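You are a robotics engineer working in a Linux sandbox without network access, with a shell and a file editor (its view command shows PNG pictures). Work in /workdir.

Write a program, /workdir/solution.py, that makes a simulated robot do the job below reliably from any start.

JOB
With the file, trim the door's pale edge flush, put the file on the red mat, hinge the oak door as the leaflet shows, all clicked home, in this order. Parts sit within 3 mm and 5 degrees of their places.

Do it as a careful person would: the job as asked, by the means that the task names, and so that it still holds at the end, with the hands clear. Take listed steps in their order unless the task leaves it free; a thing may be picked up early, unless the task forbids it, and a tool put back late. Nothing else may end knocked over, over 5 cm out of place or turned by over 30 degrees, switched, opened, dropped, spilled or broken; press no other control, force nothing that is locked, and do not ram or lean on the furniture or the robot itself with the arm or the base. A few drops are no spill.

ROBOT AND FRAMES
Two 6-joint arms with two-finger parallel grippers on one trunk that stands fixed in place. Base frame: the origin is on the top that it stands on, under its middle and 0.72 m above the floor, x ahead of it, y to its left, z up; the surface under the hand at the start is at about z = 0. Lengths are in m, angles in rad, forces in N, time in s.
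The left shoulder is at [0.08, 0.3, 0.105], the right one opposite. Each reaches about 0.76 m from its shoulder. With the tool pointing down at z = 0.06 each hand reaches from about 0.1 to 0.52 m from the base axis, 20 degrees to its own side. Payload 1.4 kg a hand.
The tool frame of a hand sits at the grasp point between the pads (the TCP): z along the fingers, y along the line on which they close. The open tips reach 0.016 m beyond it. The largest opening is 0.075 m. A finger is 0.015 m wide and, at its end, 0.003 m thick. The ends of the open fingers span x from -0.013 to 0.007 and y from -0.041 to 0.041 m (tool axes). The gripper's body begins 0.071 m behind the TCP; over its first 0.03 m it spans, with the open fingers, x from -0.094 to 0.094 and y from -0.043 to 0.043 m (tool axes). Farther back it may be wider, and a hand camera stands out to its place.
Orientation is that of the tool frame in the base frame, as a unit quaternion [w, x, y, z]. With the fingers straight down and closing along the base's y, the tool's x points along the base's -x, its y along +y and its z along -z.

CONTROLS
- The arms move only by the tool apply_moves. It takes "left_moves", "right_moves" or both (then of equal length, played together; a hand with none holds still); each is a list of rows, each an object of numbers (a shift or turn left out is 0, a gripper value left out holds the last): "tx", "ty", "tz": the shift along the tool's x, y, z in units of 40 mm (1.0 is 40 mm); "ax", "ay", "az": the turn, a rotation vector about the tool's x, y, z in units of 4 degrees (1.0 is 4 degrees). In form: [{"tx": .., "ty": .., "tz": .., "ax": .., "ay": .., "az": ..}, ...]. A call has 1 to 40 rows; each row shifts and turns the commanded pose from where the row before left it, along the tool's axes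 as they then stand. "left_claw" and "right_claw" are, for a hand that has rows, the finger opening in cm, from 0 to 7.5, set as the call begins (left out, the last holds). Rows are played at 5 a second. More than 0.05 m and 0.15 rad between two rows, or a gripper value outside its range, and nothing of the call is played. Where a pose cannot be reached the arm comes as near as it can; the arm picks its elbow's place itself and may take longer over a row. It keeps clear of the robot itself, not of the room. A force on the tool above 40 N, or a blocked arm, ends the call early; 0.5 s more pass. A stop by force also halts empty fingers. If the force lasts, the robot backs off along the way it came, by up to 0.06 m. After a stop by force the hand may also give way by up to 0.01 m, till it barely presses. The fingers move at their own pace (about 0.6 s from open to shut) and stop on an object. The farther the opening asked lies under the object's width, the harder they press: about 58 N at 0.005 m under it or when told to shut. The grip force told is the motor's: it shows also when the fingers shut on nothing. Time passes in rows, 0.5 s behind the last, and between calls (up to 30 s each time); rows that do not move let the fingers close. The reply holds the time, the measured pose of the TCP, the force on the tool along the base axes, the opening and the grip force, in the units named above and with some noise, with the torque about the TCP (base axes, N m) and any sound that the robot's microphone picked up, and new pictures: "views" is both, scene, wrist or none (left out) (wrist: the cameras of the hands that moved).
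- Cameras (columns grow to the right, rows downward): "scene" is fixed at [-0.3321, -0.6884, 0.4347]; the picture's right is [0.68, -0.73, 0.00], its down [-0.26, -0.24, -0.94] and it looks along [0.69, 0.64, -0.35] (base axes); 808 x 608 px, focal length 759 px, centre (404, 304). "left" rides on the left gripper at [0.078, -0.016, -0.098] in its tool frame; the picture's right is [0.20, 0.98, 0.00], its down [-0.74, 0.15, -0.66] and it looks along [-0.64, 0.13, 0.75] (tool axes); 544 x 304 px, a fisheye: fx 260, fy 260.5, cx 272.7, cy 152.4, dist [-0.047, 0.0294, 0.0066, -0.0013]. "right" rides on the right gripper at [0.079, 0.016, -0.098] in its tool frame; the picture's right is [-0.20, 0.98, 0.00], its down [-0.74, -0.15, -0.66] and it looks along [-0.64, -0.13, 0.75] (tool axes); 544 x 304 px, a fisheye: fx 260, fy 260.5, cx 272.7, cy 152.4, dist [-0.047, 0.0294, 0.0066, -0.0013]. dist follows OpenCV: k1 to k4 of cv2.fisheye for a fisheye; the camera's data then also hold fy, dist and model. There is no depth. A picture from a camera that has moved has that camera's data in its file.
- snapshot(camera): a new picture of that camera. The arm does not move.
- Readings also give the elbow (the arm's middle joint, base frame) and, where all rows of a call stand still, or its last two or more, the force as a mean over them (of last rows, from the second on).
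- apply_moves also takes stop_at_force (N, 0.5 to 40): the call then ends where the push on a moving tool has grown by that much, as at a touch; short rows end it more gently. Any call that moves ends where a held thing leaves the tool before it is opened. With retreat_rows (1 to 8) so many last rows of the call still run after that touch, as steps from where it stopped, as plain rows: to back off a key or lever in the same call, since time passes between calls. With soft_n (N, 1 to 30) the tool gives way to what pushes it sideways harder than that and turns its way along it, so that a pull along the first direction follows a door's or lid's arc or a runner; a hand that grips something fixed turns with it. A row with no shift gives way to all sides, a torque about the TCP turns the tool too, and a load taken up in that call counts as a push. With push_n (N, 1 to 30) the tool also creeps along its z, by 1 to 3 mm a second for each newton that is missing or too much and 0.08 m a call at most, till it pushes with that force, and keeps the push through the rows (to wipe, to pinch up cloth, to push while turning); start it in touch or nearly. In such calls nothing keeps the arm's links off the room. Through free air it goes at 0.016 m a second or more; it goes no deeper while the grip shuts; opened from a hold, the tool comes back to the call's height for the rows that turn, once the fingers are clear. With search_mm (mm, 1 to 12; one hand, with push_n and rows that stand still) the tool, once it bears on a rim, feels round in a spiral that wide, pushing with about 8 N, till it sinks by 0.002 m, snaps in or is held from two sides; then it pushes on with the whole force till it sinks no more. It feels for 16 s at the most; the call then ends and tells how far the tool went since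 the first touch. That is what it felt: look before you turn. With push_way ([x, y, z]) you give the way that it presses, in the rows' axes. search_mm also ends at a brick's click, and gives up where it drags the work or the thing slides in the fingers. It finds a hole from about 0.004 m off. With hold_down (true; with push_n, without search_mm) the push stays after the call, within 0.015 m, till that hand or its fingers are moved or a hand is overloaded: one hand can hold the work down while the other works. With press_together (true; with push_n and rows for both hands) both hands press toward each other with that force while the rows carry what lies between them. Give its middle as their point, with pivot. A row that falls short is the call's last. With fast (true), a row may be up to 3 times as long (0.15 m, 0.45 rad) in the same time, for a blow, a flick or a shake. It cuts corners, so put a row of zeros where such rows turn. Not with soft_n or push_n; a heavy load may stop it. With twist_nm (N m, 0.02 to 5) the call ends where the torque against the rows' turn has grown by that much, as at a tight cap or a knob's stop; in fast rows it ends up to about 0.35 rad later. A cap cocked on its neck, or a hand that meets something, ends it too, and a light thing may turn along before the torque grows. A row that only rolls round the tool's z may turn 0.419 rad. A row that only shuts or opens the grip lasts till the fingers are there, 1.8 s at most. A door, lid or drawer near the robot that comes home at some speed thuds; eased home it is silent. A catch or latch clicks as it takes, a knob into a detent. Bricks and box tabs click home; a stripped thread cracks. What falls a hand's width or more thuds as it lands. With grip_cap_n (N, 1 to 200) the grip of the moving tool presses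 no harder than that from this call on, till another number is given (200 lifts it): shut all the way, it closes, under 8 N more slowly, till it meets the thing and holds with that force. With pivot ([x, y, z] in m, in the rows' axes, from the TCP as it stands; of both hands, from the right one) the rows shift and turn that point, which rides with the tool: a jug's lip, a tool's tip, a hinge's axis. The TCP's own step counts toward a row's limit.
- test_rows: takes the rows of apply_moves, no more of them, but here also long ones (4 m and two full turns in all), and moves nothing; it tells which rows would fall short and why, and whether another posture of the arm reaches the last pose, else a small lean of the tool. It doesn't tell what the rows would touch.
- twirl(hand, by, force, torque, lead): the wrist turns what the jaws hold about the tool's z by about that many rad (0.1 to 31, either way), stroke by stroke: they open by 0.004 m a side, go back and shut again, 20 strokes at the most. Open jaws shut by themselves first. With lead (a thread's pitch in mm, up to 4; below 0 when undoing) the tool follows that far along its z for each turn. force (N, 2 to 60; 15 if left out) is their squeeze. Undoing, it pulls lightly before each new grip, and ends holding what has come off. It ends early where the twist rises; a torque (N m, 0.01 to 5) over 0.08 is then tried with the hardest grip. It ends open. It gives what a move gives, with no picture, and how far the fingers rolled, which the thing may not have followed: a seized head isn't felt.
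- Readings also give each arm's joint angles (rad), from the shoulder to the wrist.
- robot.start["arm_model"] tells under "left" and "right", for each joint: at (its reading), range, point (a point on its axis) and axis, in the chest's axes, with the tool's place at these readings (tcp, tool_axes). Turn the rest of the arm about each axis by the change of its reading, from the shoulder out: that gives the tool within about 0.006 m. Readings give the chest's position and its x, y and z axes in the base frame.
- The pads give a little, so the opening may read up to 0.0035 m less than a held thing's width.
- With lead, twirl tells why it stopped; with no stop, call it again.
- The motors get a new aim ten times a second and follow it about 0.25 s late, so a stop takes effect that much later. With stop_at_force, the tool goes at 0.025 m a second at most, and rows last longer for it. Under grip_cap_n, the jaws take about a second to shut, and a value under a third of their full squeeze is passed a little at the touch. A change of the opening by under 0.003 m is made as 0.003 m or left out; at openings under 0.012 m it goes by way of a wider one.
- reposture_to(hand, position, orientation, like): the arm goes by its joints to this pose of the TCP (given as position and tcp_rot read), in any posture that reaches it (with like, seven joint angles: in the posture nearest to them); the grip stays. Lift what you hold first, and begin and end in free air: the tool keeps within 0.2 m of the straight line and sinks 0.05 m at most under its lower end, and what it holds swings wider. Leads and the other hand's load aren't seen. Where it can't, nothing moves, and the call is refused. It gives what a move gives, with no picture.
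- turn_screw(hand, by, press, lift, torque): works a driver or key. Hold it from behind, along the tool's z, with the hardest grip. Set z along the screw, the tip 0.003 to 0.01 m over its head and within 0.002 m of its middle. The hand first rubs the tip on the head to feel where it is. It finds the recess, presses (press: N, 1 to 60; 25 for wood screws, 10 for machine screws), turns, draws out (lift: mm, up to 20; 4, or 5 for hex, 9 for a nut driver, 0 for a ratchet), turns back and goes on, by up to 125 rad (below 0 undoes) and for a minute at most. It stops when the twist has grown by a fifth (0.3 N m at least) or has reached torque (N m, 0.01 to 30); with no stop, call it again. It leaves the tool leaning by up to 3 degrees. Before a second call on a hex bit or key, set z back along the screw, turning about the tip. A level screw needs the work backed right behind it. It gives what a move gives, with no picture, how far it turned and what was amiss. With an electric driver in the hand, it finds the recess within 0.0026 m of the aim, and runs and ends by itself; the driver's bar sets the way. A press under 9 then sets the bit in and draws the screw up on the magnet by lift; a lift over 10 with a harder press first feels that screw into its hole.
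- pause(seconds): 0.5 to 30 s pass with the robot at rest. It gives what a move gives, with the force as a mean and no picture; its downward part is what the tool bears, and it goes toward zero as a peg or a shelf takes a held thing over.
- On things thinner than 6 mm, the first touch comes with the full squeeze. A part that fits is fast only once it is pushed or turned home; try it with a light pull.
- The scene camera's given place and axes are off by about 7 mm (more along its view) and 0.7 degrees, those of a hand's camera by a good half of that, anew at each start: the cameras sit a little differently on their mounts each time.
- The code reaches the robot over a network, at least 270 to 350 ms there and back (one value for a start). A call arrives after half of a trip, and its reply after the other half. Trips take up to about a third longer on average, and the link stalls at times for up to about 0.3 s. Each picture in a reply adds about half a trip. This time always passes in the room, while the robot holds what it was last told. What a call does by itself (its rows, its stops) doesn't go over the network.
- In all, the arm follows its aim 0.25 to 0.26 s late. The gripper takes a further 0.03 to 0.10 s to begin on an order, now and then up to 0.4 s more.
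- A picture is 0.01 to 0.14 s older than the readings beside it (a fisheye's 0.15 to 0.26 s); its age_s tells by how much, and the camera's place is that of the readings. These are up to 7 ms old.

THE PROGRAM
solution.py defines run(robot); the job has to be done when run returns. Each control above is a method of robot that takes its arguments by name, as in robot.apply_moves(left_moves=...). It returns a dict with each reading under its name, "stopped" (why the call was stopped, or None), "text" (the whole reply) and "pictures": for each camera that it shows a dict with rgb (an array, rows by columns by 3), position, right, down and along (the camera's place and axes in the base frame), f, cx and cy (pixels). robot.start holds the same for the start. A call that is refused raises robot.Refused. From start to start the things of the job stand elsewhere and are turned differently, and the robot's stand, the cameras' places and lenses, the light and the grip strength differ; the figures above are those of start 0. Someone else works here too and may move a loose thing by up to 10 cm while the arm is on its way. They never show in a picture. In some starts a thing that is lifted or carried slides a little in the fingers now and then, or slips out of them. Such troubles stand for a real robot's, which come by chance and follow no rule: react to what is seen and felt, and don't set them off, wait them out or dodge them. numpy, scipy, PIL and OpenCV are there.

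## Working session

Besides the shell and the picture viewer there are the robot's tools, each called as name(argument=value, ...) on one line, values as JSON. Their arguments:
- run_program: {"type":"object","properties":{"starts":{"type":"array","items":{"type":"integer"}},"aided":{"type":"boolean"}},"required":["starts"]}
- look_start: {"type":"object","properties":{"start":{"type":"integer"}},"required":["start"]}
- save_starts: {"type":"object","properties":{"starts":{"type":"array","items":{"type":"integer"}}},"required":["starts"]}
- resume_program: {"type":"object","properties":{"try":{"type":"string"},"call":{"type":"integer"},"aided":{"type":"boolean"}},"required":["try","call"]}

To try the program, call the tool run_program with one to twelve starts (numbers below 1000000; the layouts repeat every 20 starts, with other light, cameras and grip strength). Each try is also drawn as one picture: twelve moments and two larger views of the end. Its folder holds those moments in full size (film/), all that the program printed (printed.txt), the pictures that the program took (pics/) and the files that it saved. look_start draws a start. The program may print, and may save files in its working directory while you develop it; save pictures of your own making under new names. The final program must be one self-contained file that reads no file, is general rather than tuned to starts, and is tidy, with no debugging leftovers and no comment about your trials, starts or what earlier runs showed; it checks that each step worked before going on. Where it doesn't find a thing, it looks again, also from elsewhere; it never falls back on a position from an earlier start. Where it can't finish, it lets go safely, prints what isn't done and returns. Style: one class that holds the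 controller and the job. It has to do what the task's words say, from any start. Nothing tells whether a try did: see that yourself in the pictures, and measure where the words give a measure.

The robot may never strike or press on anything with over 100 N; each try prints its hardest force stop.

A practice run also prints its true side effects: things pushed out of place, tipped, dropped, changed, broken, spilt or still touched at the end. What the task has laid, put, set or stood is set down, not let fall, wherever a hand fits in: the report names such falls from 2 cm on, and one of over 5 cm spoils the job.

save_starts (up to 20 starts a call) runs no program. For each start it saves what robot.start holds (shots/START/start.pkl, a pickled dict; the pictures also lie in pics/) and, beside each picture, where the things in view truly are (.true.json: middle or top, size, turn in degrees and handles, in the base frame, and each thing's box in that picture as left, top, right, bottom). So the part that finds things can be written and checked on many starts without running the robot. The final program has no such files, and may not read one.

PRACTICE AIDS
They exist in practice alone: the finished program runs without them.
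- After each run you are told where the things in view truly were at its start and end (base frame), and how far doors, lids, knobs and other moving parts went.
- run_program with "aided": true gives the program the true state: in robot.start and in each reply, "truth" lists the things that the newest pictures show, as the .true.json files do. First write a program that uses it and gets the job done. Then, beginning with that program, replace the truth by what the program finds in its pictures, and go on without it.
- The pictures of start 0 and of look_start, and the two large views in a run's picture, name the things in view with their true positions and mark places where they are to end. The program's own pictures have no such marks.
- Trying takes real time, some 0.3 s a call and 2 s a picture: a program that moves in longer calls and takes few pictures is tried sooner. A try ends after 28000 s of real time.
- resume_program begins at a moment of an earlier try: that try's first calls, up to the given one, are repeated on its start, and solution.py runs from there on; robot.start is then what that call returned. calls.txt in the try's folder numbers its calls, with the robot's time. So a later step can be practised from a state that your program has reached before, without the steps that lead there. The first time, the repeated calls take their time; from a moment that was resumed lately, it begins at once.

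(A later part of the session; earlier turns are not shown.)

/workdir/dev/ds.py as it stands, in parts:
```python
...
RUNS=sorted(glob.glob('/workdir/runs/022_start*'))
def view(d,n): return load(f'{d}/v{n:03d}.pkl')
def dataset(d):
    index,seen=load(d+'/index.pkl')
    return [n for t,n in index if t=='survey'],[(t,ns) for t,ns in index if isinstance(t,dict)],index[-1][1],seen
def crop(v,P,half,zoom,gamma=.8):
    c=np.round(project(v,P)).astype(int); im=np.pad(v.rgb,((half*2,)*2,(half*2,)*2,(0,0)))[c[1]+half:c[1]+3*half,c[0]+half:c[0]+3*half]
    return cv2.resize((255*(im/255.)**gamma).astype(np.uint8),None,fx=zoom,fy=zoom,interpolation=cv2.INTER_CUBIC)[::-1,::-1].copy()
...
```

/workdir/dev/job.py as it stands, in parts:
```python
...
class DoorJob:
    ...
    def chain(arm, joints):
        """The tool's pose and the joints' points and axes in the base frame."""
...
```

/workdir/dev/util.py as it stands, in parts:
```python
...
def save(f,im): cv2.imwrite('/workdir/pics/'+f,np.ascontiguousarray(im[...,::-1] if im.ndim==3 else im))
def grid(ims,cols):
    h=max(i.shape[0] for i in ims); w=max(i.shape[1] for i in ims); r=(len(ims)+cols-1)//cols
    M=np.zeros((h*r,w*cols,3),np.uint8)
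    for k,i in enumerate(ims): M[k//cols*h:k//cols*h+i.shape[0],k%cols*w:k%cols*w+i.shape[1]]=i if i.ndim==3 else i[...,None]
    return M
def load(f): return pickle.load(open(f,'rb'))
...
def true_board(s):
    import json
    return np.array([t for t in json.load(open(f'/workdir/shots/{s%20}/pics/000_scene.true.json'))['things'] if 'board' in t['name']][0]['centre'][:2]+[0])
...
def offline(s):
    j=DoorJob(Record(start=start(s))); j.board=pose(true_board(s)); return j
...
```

```bash
cd /workdir; cat solution.py; echo ------; cat dev/exp.py; echo ------; cat dev/ds.py; echo ------; cat dev/util.py; echo -----; cat dev/cam.py; cat dev/sv.py dev/cv.py dev/mont.py dev/band.py; ls runs/022_start100 | head -80; ls shots | head -30
```

```text
import sys; sys.path.insert(0,'/workdir/dev')
from exp import *
def run(robot):
    j=Exp(robot); j.get_bearings(); j.checkpoint('cal'); h='left'; seen={}; index=[]
    def note():
        for t in j.robot.truth:
            if any(k in t['name'] for k in ('cup hinge','pin','cover')) and 'pine' not in t['name']: seen[(t['name'],tuple(np.round(t['centre'],2)))]=t
    def gaze(h,P,dyaw,pitch,dist):
        base=apply(inverse(j.board),j.arms[h].points[0]); way=P-base; yaw=np.degrees(np.arctan2(way[1],way[0]))+dyaw
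        for p in (pitch,pitch+10,pitch-10,pitch+20,pitch-20,pitch-30,pitch+30,pitch-40):
            if p<-45: continue
            T=tool_pose((0,0,0),yaw,p); eye=j.mount(h)[:3,3]; T=shifted(T,P-apply(T,eye+unit(TIP+(.01,0,0)-eye)*dist))
            q=j.solve(h,T); c=apply(T,eye)
            if q is not None and j.slack(h,q)>.05 and np.linalg.norm((c-base)[:2])>.11 and np.linalg.norm((T[:3,3]-base)[:2])>.11: return T
    base=apply(inverse(j.board),j.arms[h].points[0])*(1,1,0)
    for b,r in ((-50,.22),(0,.17),(55,.22),(45,.36),(10,.36),(-25,.36)):
        T=gaze(h,base+r*np.array((np.cos(np.radians(b)),np.sin(np.radians(b)),0)),0,-5,.27)
        if T is not None and j.shot(h,T,'survey'): note(); index.append(('survey',j.nv))
    homes=np.array([(-.094,.235,.023),(-.094,.335,.023),(.075,.235,.019),(.075,.285,.019)]+[(0,.21+.045*k,.017) for k in range(4)])
    parts=[(np.linalg.norm(homes-(np.array(t['centre'])-j.origin),axis=1).min()>.003,t) for t in seen.values()]
    loose=[t for l,t in parts if l]; held=[t for l,t in parts if not l]
    kind=('hinge','pin','cover')[j.num%3]
    for t in loose[:5]+[t for t in held if kind in t['name']][:1]:
        P=np.array(t['centre'])-j.origin; ns=[]
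        for dyaw in (-45,45,0):
            T=gaze(h,P,dyaw,5,.2 if dyaw else .185)
            if T is not None and j.shot(h,T,'close'): ns.append(j.nv)
        j.move(h,shifted(j.tool(h),(0,0,.04)))
        index.append((t,ns))
    j.park(h); h='right'; ns=[]
    for P,dyaw,d in (((0,-.305,.028),0,.3),((-.026,-.32,.028),0,.2),((-.15,-.07,.05),-20,.22),((-.15,.07,.05),-40,.22)):
        T=gaze(h,np.array(P),dyaw,5,d)
        if T is not None and j.shot(h,T,'file'): ns.append(j.nv)
    index.append(('right',ns)); pickle.dump((index,list(seen.values())),open('index.pkl','wb'))
------
import os, time, glob
from util import *
class Spy:
    """counts calls, keeps replies"""
    def __init__(s,robot,n=0): s.r=robot; s.start=robot.start; s.Refused=robot.Refused; s.n=n; s.job=None; s.last=robot.start
    def __getattr__(s,name):
        f=getattr(s.r,name)
        def g(**k):
            o=f(**k); s.n+=1; s.last=o
            with open('log.pkl','ab') as F: pickle.dump((s.n,name,k,{a:b for a,b in o.items() if a!='pictures'}),F)
            if 'truth' in o and o.get('pictures'): s.truth=o['truth']
            return o
        return g
class Exp(DoorJob):
    def __init__(s,robot,resume=None):
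        if resume:
            s.__dict__.update(load(resume)); n=s.robot; s.robot=Spy(robot,n[0]); s.robot.start=n[1]; s.nv=1000; s.reading=robot.start
            for h,a in s.arms.items():
                if not hasattr(a,'aim'): a.play=0.; a.aim=s.read_joints(h)
        else:
            super().__init__(Spy(robot)); s.nv=0
            s.num=int(os.getcwd().split('start')[1].split('_')[0]); s.origin=true_board(s.num)
    def checkpoint(s,name):
        d=dict(s.__dict__); d['robot']=(s.robot.n,s.robot.start); pickle.dump(d,open(f'ck_{name}.pkl','wb')); print('checkpoint',name,'call',s.robot.n)
    def look(s,hand,*a,**k):
        v=super().look(hand,*a,**k); s.nv+=1
        d=Record(**{k:x for k,x in vars(v).items() if k not in('smooth',)}); d.truth=getattr(s.robot,'truth',None); d.origin=s.origin; d.opening=s.opening(hand); d.call=s.robot.n
        pickle.dump(d,open(f'v{s.nv:03d}.pkl','wb'))
        return v
    def shot(s,hand,T,tag='',**k):
        q=s.solve(hand,T)
        if q is None: print('unreachable',tag); return
        s.swing(hand,q,rest=2,picture=True,**k); v=s.look(hand); return v
    def things(s,name):
        return [(np.round((np.array(t['centre'])-s.origin)*1e3).astype(int).tolist(),t['yaw'],t['tilt']) for t in s.robot.truth if name in t['name'] and 'leaf' not in t['name']]
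    def tell(s,hand,tag,T=None):
        o=s.reading; t=s.tool(hand)
        txt=[l[:160] for l in o['text'].split('\n') if not l.startswith(('left_','right_','chest','time','left joints','right joints','stops so far','stopped in')) or 'click' in l]
        print(s.robot.n,tag,(t[:3,3]*1e3).round(1) if T is None else ('miss',(twist_between(T,t)*[1e3,1e3,1e3,57.3,57.3,57.3]).round(1).tolist()),'F',o.get(hand+'_mean force',o[hand+'_force']),'w',o[hand+'_grip_width'],o[hand+'_gripper_force'],(o['stopped'] or '')[:100],*txt)
    def down(s,h): return (s.tool(h)[:3,:3].T@-EZ).tolist()
    def take(s,h,G,open_,tag):
        s.shot(h,shifted(G,(0,0,.03)),'pre',claw=open_); s.move(h,G,rest=1); s.settle(h,G,.0006,4)
        s.send(h,[],1,rest=5,claw=0); s.tell(h,tag+' shut',G); T=s.tool(h)
        s.move(h,shifted(G,(0,0,.035)),rest=2,picture=True); s.look(h); return T
    def near(s,name,h='left'):
        t=s.tool(h)[:3,3]*1e3; L=s.things(name)
        return min(L,key=lambda a:np.linalg.norm(np.array(a[0])-t)) if L else None
------
from util import *
import glob
RUNS=sorted(glob.glob('/workdir/runs/022_start*'))
def view(d,n): return load(f'{d}/v{n:03d}.pkl')
def dataset(d):
    index,seen=load(d+'/index.pkl')
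    return [n for t,n in index if t=='survey'],[(t,ns) for t,ns in index if isinstance(t,dict)],index[-1][1],seen
def crop(v,P,half,zoom,gamma=.8):
    c=np.round(project(v,P)).astype(int); im=np.pad(v.rgb,((half*2,)*2,(half*2,)*2,(0,0)))[c[1]+half:c[1]+3*half,c[0]+half:c[0]+3*half]
    return cv2.resize((255*(im/255.)**gamma).astype(np.uint8),None,fx=zoom,fy=zoom,interpolation=cv2.INTER_CUBIC)[::-1,::-1].copy()
def replay(d,cls=DoorJob):
    """yields (job, saved view, n) with job.reading set to that call, before look"""
    ck=load(d+'/ck_cal.pkl'); st=ck['robot'][1]; j=cls(Record(start=st)); j.board=ck['board']
    V={}
    for f in sorted(glob.glob(d+'/v*.pkl')): v=load(f); v.n=int(f.split('/v')[-1][:-4]); V[v.call]=v
    for n,name,k,o in calls(d):
        before={h:j.read_joints(h)[0] for h in HANDS}; j.reading=o
        for h,a in j.arms.items(): a.play=np.clip(a.play+before[h]-j.read_joints(h)[0],-PLAY,PLAY)
        if n in V:
            v=V[n]; j.reading=dict(o,pictures={v.hand:dict(rgb=v.rgb,f=v.focal[0],fy=v.focal[1],cx=v.centre[0],cy=v.centre[1],dist=v.dist,position=[0,0,0],right=[1,0,0],down=[0,1,0],along=[0,0,1])})
            yield j,v
------
import pickle, cv2, numpy as np
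from job import *
np.set_printoptions(linewidth=200,suppress=True,precision=2)
def save(f,im): cv2.imwrite('/workdir/pics/'+f,np.ascontiguousarray(im[...,::-1] if im.ndim==3 else im))
def grid(ims,cols):
    h=max(i.shape[0] for i in ims); w=max(i.shape[1] for i in ims); r=(len(ims)+cols-1)//cols
    M=np.zeros((h*r,w*cols,3),np.uint8)
    for k,i in enumerate(ims): M[k//cols*h:k//cols*h+i.shape[0],k%cols*w:k%cols*w+i.shape[1]]=i if i.ndim==3 else i[...,None]
    return M
def load(f): return pickle.load(open(f,'rb'))
def start(s): return load(f'/workdir/shots/{s}/start.pkl')
def true_board(s):
    import json
    return np.array([t for t in json.load(open(f'/workdir/shots/{s%20}/pics/000_scene.true.json'))['things'] if 'board' in t['name']][0]['centre'][:2]+[0])
def big(view,scale=1,gamma=1):
    return cv2.resize((255*(view.rgb/255.)**gamma).astype(np.uint8),None,fx=scale,fy=scale,interpolation=cv2.INTER_CUBIC)
def dots(im,view,P,scale=1,col=(0,255,0),r=1):
    for u in (project(view,P)+.5)*scale-.5:
        if abs(u).max()<1e4: cv2.circle(im,tuple(np.round(u*8).astype(int).tolist()),int(r*8),col,-1,cv2.LINE_AA,3)
    return im
def lines(im,view,Ls,scale=1,col=(0,255,0)):
    for L in Ls:
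        uv=(project(view,L)+0.5)*scale-0.5
        cv2.polylines(im,[np.round(np.clip(uv,-5000,5000)*8).astype(np.int32)],False,col,1,cv2.LINE_AA,3)
    return im
def outline(im,mask,scale=1,col=(0,255,255)):
    m=cv2.resize(mask.astype(np.uint8),None,fx=scale,fy=scale,interpolation=cv2.INTER_NEAREST)
    cv2.drawContours(im,cv2.findContours(m,cv2.RETR_LIST,cv2.CHAIN_APPROX_NONE)[0],-1,col,1); return im
def offline(s):
    j=DoorJob(Record(start=start(s))); j.board=pose(true_board(s)); return j
def calls(d):
    out=[]
    with open(d+'/log.pkl','rb') as F:
        while True:
            try: out.append(pickle.load(F))
            except EOFError: return out
-----
import numpy as np, cv2, pickle
from kin import *
class Cam:
    def __init__(s,pic):
        s.rgb=pic['rgb']; s.p=np.array(pic['position'],float)
        U,_,V=np.linalg.svd(np.array([pic['right'],pic['down'],pic['along']],float).T); s.R=U@V
        s.f=np.array([pic['f'],pic.get('fy',pic['f'])]); s.c=np.array([pic['cx'],pic['cy']],float)
        s.k=np.array(pic['dist']) if 'dist' in pic else None
    def moved(s,p,R):
        import copy; c=copy.copy(s); c.p=p; c.R=R; return c
    def proj(s,P):
        X=(np.asarray(P,float)-s.p)@s.R
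        if s.k is None: return X[...,:2]/X[...,2:]*s.f+s.c
        r=np.hypot(X[...,0],X[...,1])+1e-12; t=np.arctan2(r,X[...,2]); t=np.minimum(t,1.5); t2=t*t
        d=t*(1+t2*(s.k[0]+t2*(s.k[1]+t2*(s.k[2]+t2*s.k[3]))))
        return X[...,:2]*(d/r)[...,None]*s.f+s.c
    def ray(s,uv):
        m=(np.asarray(uv,float)-s.c)/s.f
        if s.k is None:
            X=np.concatenate([m,np.ones_like(m[...,:1])],-1); X/=np.linalg.norm(X,axis=-1,keepdims=True)
        else:
            d=np.linalg.norm(m,axis=-1)+1e-12; t=d.copy()
            for _ in range(8):
                t2=t*t; t=d/(1+t2*(s.k[0]+t2*(s.k[1]+t2*(s.k[2]+t2*s.k[3]))))
            X=np.concatenate([m*(np.sin(t)/d)[...,None],np.cos(t)[...,None]],-1)
        return X@s.R.T
    def plane(s,uv,z):
        d=s.ray(uv); return s.p+d*((z-s.p[2])/d[...,2])[...,None]
    def ortho(s,x0,x1,y0,y1,z,res=0.001,interp=cv2.INTER_CUBIC):
        xs=np.arange(x1,x0,-res); ys=np.arange(y1,y0,-res)
        P=np.stack(np.broadcast_arrays(xs[:,None],ys[None,:],z),-1)
        uv=s.proj(P).astype(np.float32)
        return cv2.remap(s.rgb,uv[...,0],uv[...,1],interp)
def save(f,im): cv2.imwrite('/workdir/pics/'+f,np.ascontiguousarray(im[...,::-1] if im.ndim==3 else im))
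def grid(ims,cols):
    h=max(i.shape[0] for i in ims); w=max(i.shape[1] for i in ims); r=(len(ims)+cols-1)//cols
    M=np.zeros((h*r,w*cols,3),np.uint8)
    for k,i in enumerate(ims): M[k//cols*h:k//cols*h+i.shape[0],k%cols*w:k%cols*w+i.shape[1]]=i if i.ndim==3 else i[...,None]
    return M
def draw(cam,lines,scale=1,col=(0,255,0),im=None):
    if im is None: im=cv2.resize(cam.rgb,None,fx=scale,fy=scale,interpolation=cv2.INTER_CUBIC)
    for L in lines:
        uv=(cam.proj(L)+0.5)*scale-0.5
        cv2.polylines(im,[np.round(np.clip(uv,-5000,5000)*8).astype(np.int32)],False,col,1,cv2.LINE_AA,3)
    return im
def rect(c,sx,sy,z,n=30):
    cs=np.array([[-1,-1],[1,-1],[1,1],[-1,1],[-1,-1]])*[sx/2,sy/2]+c[:2]
    P=np.vstack([np.linspace(cs[i],cs[i+1],n) for i in range(4)]); return np.c_[P,np.full(len(P),z)]
def circ(c,r,z,n=40):
    a=np.linspace(0,2*np.pi,n); return np.c_[c[0]+r*np.cos(a),c[1]+r*np.sin(a),np.full(n,z)]
"""sv.py out cols scale run:n,n,n ..."""
import sys,glob; from util import *
out,cols,scale=sys.argv[1],int(sys.argv[2]),float(sys.argv[3]); ims=[]
for a in sys.argv[4:]:
    r,ns=a.split(':'); d=glob.glob(f'/workdir/runs/{r}*')[0]
    for n in ns.split(','):
        im=big(load(f'{d}/v{int(n):03d}.pkl'),scale,.8)[::-1,::-1].copy(); cv2.putText(im,f'{r}:{n}',(4,14),0,.45,(0,255,0)); ims.append(im)
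save(out,grid(ims,cols))
"""cv.py out cols zoom r0 r1 c0 c1 run:n,n : crops of views"""
import sys,glob; from util import *
out,cols,z,r0,r1,c0,c1=sys.argv[1],*map(int,sys.argv[2:8]); ims=[]
for a in sys.argv[8:]:
    r,ns=a.split(':'); d=glob.glob(f'/workdir/runs/{r}*')[0]
    for n in ns.split(','):
        im=big(load(f'{d}/v{int(n):03d}.pkl'),z,.75)[z*r0:z*r1,z*c0:z*c1][::-1,::-1].copy(); cv2.putText(im,f'{r}:{n}',(4,14),0,.5,(0,255,0)); ims.append(im)
save(out,grid(ims,cols))
import sys
from PIL import Image, ImageDraw
def mont(files,out,cols=3,scale=1.0,rot=False):
    ims=[Image.open(f).convert('RGB') for f in files]
    if rot: ims=[i.rotate(180) for i in ims]
    ims=[i.resize((int(i.width*scale),int(i.height*scale)),Image.LANCZOS) for i in ims]
    w=max(i.width for i in ims); h=max(i.height for i in ims)
    rows=(len(ims)+cols-1)//cols
    M=Image.new('RGB',(w*cols,h*rows))
    for k,(i,f) in enumerate(zip(ims,files)):
        ImageDraw.Draw(i).text((3,3),f.split('/')[-1],fill=(0,255,0))
        M.paste(i,((k%cols)*w,(k//cols)*h))
    M.save(out)
if __name__=='__main__':
    out,cols,scale,rot=sys.argv[1:5]
    mont(sys.argv[5:],out,int(cols),float(scale),rot=='1')
import sys,glob; from util import *
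def strip(v,res=.0002,zres=.0001):
    ys=np.arange(.16,-.16,-res); zs=np.arange(.057,.044,-zres)
    P=np.stack(np.broadcast_arrays(-.15,ys[None,:],zs[:,None]),-1)
    im=(255*(sample(v.rgb,project(v,P),0,cv2.INTER_CUBIC)/255.)**.8).astype(np.uint8)
    for y in np.arange(-.15,.151,.05): c=int((.16-y)/res); im[:6,c]=(0,255,0); cv2.putText(im,f'{y:.2f}',(c-12,16),0,.35,(0,255,0))
    im[int(.007/zres),::40]=(0,255,0)
    return im
if __name__=='__main__':
    ims=[]
    for a in sys.argv[2:]:
        r,ns=a.split(':'); d=glob.glob(f'/workdir/runs/{r}*')[0]
        for n in ns.split(','):
            im=strip(load(f'{d}/v{int(n):03d}.pkl')); cv2.putText(im,f'{r}:{n}',(4,120),0,.45,(0,255,0)); ims.append(im)
    save(sys.argv[1],grid(ims,1))
calls.txt
ck_cal.pkl
film
film.png
index.pkl
log.pkl
pics
printed.txt
solution.py
v001.pkl
v002.pkl
v003.pkl
v004.pkl
v005.pkl
v006.pkl
v007.pkl
v008.pkl
v009.pkl
v010.pkl
v011.pkl
v012.pkl
v013.pkl
v014.pkl
v015.pkl
v016.pkl
v017.pkl
v018.pkl
v019.pkl
v020.pkl
v021.pkl
v022.pkl
v023.pkl
v024.pkl
v025.pkl
0
1
10
11
12
13
14
15
16
17
18
19
2
20
24
25
3
30
35
4
40
44
5
6
7
8
9
```

View /workdir/start0/pics/000_scene.png

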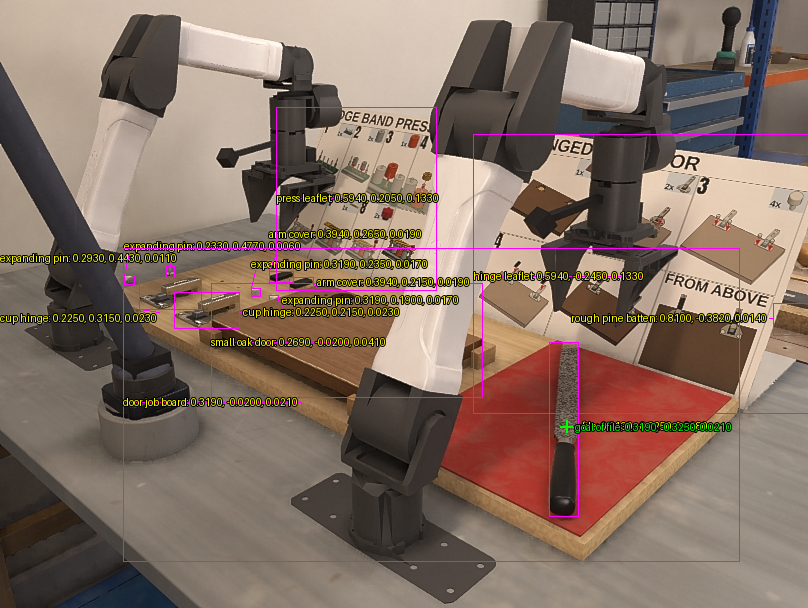

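```bash
cd /workdir/dev; cat > t12.py <<'E'
from util import *
import json
homes=np.array([(-.094,.235,.023),(-.094,.335,.023),(.075,.235,.019),(.075,.285,.019)]+[(0,.21+.045*k,.017) for k in range(4)])
for s in range(20):
    o=true_board(s); seen={}
    for c in ('scene','left','right'):
        for t in json.load(open(f'/workdir/shots/{s}/pics/000_{c}.true.json'))['things']:
            if any(k in t['name'] for k in ('cup hinge','pin','cover')) and 'pine' not in t['name']: seen[tuple(t['centre'])]=t
    L=[]
    for c,t in seen.items():
        p=np.array(c)-o
        if np.linalg.norm(homes-p,axis=1).min()>.003: L.append(f"{t['name'].split()[-1][0]}{(p*1e3).round().astype(int).tolist()}y{t['yaw']:.0f}t{t['tilt']:.0f}")
    print(s,o[:2],len(seen),' '.join(sorted(L)))
print(t)
E
python t12.py
```

```text
0 [ 0.32 -0.02] 8 p[-26, 463, 11]y-4t180 p[-86, 497, 6]y176t91
1 [ 0.32 -0.02] 8 p[-186, 249, 11]y-127t0
2 [0.37 0.08] 8 p[-186, 390, 11]y4t0 p[0, 443, 11]y-108t0
3 [ 0.32 -0.02] 8 p[34, 485, 6]y162t91
4 [0.37 0.03] 7 p[-110, 478, 6]y177t91 p[-188, 440, 11]y-90t0
5 [0.37 0.08] 8 h[-177, 362, 20]y-135t19 p[-224, 156, 6]y-98t91 p[-79, 443, 11]y70t0
6 [0.37 0.03] 8 
7 [0.32 0.08] 8 h[-175, 357, 16]y-76t1
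8 [ 0.37 -0.07] 8 p[-226, 156, 6]y-105t91 p[-66, 440, 11]y162t0
9 [ 0.32 -0.02] 8 p[-187, 223, 11]y-113t0 p[28, 440, 11]y-37t0
10 [0.37 0.13] 8 c[-189, 250, 11]y-89t31 c[-191, 311, 11]y84t29 h[-44, 425, 20]y-159t23 p[-112, 346, 17]y138t0 p[-185, -64, 11]y33t0 p[-191, 218, 6]y83t91
11 [ 0.37 -0.07] 8 p[-230, 297, 6]y-86t91
12 [ 0.37 -0.02] 8 h[-9, 434, 20]y130t18 p[-104, 440, 11]y-96t0 p[-128, 336, 17]y24t0
13 [ 0.37 -0.02] 8 p[-178, 224, 17]y166t4 p[-60, 440, 11]y6t0 p[2, 488, 6]y-8t91
14 [ 0.37 -0.07] 8 c[-193, 255, 9]y6t90 p[-209, 182, 11]y82t180 p[-95, 439, 11]y45t0 p[39, 441, 6]y-171t91
15 [0.37 0.03] 7 p[-64, 488, 6]y-164t91
16 [0.37 0.03] 8 c[-192, 303, 9]y-158t90 c[6, 450, 9]y-91t90 p[-182, 377, 11]y-59t0 p[-41, 433, 17]y-35t4
17 [ 0.37 -0.07] 8 c[-186, 308, 6]y0t41 c[-52, 446, 6]y106t41 p[-224, 209, 6]y106t91
18 [ 0.37 -0.02] 8 p[-14, 446, 6]y177t91
19 [ 0.37 -0.07] 8 c[-197, 193, 6]y159t41 p[-186, 347, 11]y21t0 p[-47, 492, 6]y-169t91 p[-78, 439, 11]y-46t0
{'name': 'arm cover', 'centre': [0.444, 0.215, 0.019], 'size': [0.017, 0.038, 0.014], 'yaw': -90.0, 'tilt': 0, 'foot_top_z': [0.012, 0.026]}
```

```bash
cd /workdir/dev; cat > t13.py <<'E'
from ds import *
import sys
kind=sys.argv[1]; half=int(sys.argv[2]); zoom=int(sys.argv[3]); ims=[]
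for d in RUNS:
    sv,close,rv,seen=dataset(d)
    for t,ns in close:
        if kind in t['name']:
            for n in ns[-2:]:
                v=view(d,n); im=crop(v,np.array(t['centre'])-v.origin,half,zoom); cv2.putText(im,f"{d[-3:]}:{n} t{t['tilt']:.0f}",(2,12),0,.4,(0,255,0)); ims.append(im)
save('a.png',grid(ims,int(sys.argv[4]))); print(len(ims))
E
python t13.py hinge 75 2 5
```

```text
14
```

View /workdir/pics/a.png

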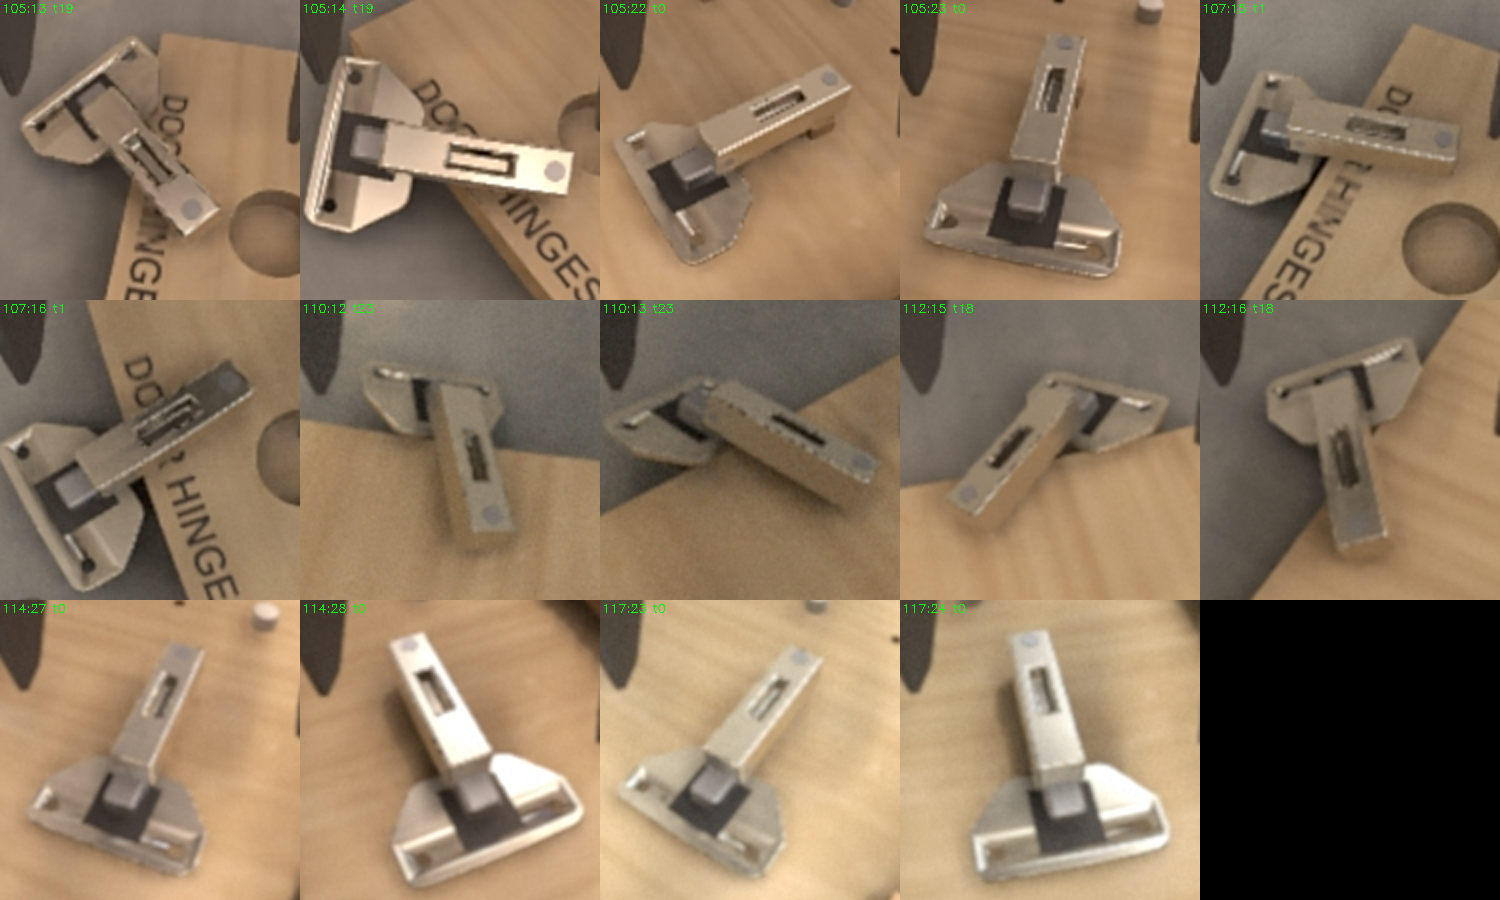

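```bash
cd /workdir/dev; python t13.py pin 24 3 11; cp ../pics/a.png ../pics/b.png; python t13.py cover 42 2 8
```

```text
45
20
```

View /workdir/pics/b.png

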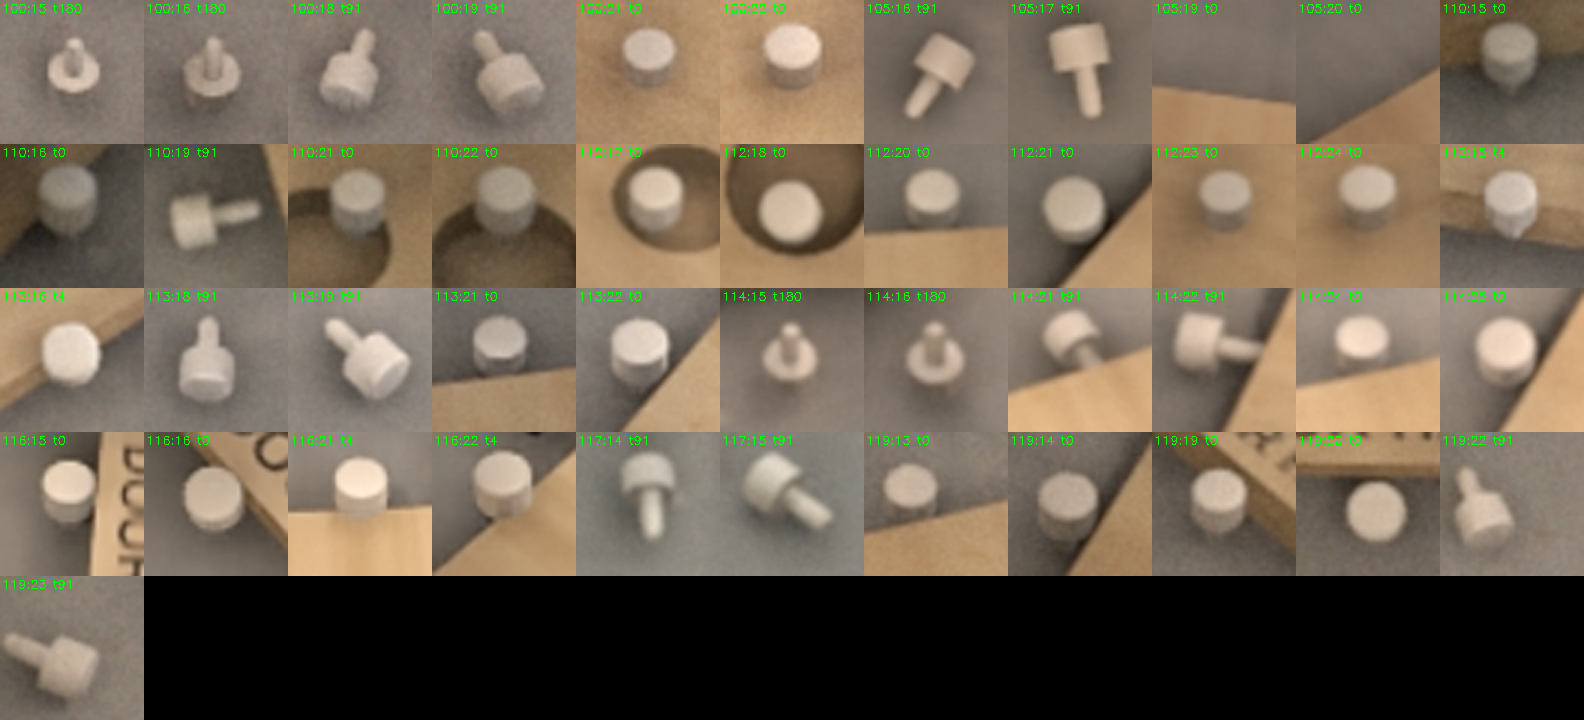

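View /workdir/pics/a.png

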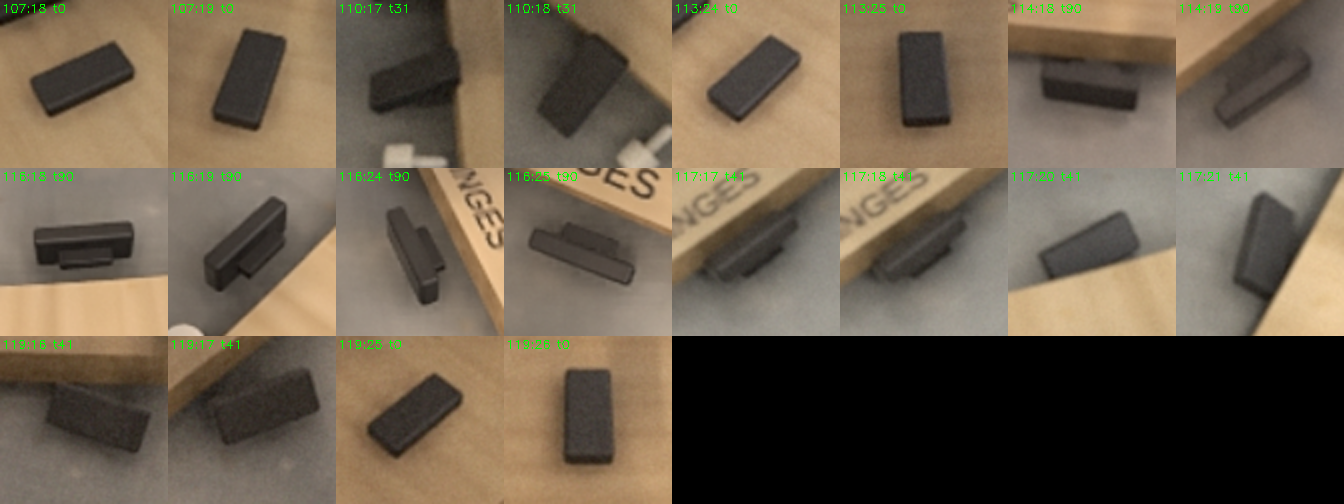

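```bash
cd /workdir/dev; python -c "
from util import *
np.set_printoptions(precision=4)
j=offline(0); a=j.arms['left']
print(a.at,'\n',np.degrees(a.limits).T,'\n',a.points,'\n',a.axes,'\n',a.tool,'\n',a.mount)
print(j.chain(a,np.zeros(6)))
import glob
for d in sorted(glob.glob('/workdir/runs/022*'))[:10]:
    ck=load(d+'/ck_cal.pkl'); print(d[-3:],np.degrees(ck['arms']['left'].errors[3:9]).round(1),ck['arms']['left'].errors[9:13],ck['arms']['left'].errors[:3], ck['arms']['left'].points[0])
"; cat t11.py | head -5; sed -n 1,12p ../runs/022_start100/calls.txt | cut -c1-200
```

```text
[0.0077 0.4393 1.328  1.3889 1.5647 0.0087] 
 [[-148.0002  -88.        2.0002  -88.        2.0002 -118.0001]
 [ 173.      118.0001  175.0002   88.      178.0002  118.0001]] 
 [[0.0598 0.3001 0.0641]
 [0.0798 0.2999 0.105 ]
 [0.1921 0.2991 0.344 ]
 [0.4441 0.2972 0.355 ]
 [0.4825 0.2969 0.2804]
 [0.4425 0.297  0.2457]] 
 [[ 0.      0.     -1.    ]
 [ 0.0076  1.      0.    ]
 [ 0.0076  1.      0.    ]
 [ 0.0076  1.      0.    ]
 [ 0.9999 -0.0076 -0.0146]
 [ 0.0147  0.006   0.9999]] 
 [[-0.9999 -0.0013 -0.0147  0.3965]
 [-0.0012  1.     -0.006   0.2961]
 [ 0.0147 -0.0059 -0.9999  0.1154]
 [ 0.      0.      0.      1.    ]] 
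 [[ 0.2018 -0.739  -0.6427  0.0786]
 [ 0.9794  0.1522  0.1326 -0.0165]
 [-0.0002 -0.6563  0.7545 -0.0969]
 [ 0.      0.      0.      1.    ]]
(array([[ 1.    ,  0.    ,  0.0001,  0.0639],
       [ 0.0001,  0.    , -1.    ,  0.1339],
       [-0.    ,  1.    ,  0.    ,  0.6881],
       [ 0.    ,  0.    ,  0.    ,  1.    ]]), array([[ 0.0598,  0.3001,  0.0641],
       [ 0.0798,  0.3001,  0.105 ],
       [ 0.0798,  0.3001,  0.3691],
       [ 0.0198,  0.3001,  0.6141],
       [-0.0197,  0.3001,  0.6881],
       [ 0.0198,  0.2648,  0.6881]]), array([[ 0.    ,  0.    , -1.    ],
       [-0.0001,  1.    ,  0.    ],
       [-0.0001,  1.    , -0.    ],
       [-0.0001,  1.    , -0.    ],
       [-1.    , -0.0001, -0.0001],
       [-0.0001,  1.    ,  0.    ]]))
100 [-1.3 -0.6 -1.   0.6  2.2  0. ] [0.0016 0.0044 0.0085 0.003 ] [-0.0188 -0.0069 -0.0003] [0.06   0.3    0.0642]
105 [-0.8 -0.1 -1.4 -1.2 -1.4  1.7] [-0.0001  0.0041  0.0059  0.0078] [ 0.0111  0.0008 -0.0003] [0.06   0.2999 0.064 ]
107 [-0.2 -0.2 -1.5 -1.6 -0.2  1.9] [-0.0002  0.004   0.0078  0.0079] [-0.0076  0.0017 -0.0004] [0.06   0.3001 0.0641]
110 [-1.2 -0.2 -0.7 -2.1  1.9 -2.3] [-0.0001  0.0007  0.0014  0.0063] [-0.0182 -0.0133  0.0004] [0.0598 0.2998 0.064 ]
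112 [-4.1 -0.6 -1.3 -1.4 -1.2 -0.8] [ 0.0005  0.0047  0.0051 -0.0001] [-0.056  -0.0325 -0.0009] [0.0601 0.3001 0.0639]
113 [-1.2 -0.4 -0.3  2.9  1.4  4. ] [0.0006 0.0039 0.0083 0.0028] [-0.0006 -0.0183  0.0004] [0.0601 0.3    0.0641]
114 [-1.9 -0.3 -1.1  1.5 -0.3  0.6] [0.0014 0.0025 0.0049 0.004 ] [-0.0118 -0.0046 -0.0012] [0.06  0.3   0.064]
116 [ 0.9  0.1 -1.1  0.7  3.6 -1.9] [-0.0004  0.0024  0.0076  0.0039] [ 0.0039 -0.0103 -0.0004] [0.06   0.3    0.0641]
117 [ 1.3  0.1 -0.9  1.5 -1.4 -1. ] [0.0013 0.0016 0.0028 0.005 ] [0.0723 0.0102 0.0003] [0.0602 0.3    0.064 ]
119 [-0.7  1.1 -2.3  0.4  1.2  1.5] [ 0.0007  0.0008  0.0081 -0.0045] [ 0.0001 -0.003  -0.0017] [0.06   0.2999 0.0641]
from util import *; from plot import *
import sys
d=sys.argv[1]; h='left'; j=offline(6); arm=j.arms[h]; L=calls(d)
def ik(T,q):
    for _ in range(6):
1 2.1 s apply_moves
2 5.6 s apply_moves
3 9.0 s apply_moves
4 13.6 s apply_moves
5 17.1 s apply_moves
6 19.7 s apply_moves
7 22.7 s apply_moves
8 26.2 s apply_moves
9 30.8 s apply_moves
10 34.0 s apply_moves
11 36.8 s apply_moves
12 41.1 s apply_moves
```

```bash
cd /workdir/dev; python sv.py a.png 3 1 022_start110:9,10,11 022_start112:9,10,11 022_start112:12,13,14 022_start117:9,10,11
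```

```text
(no output)
```

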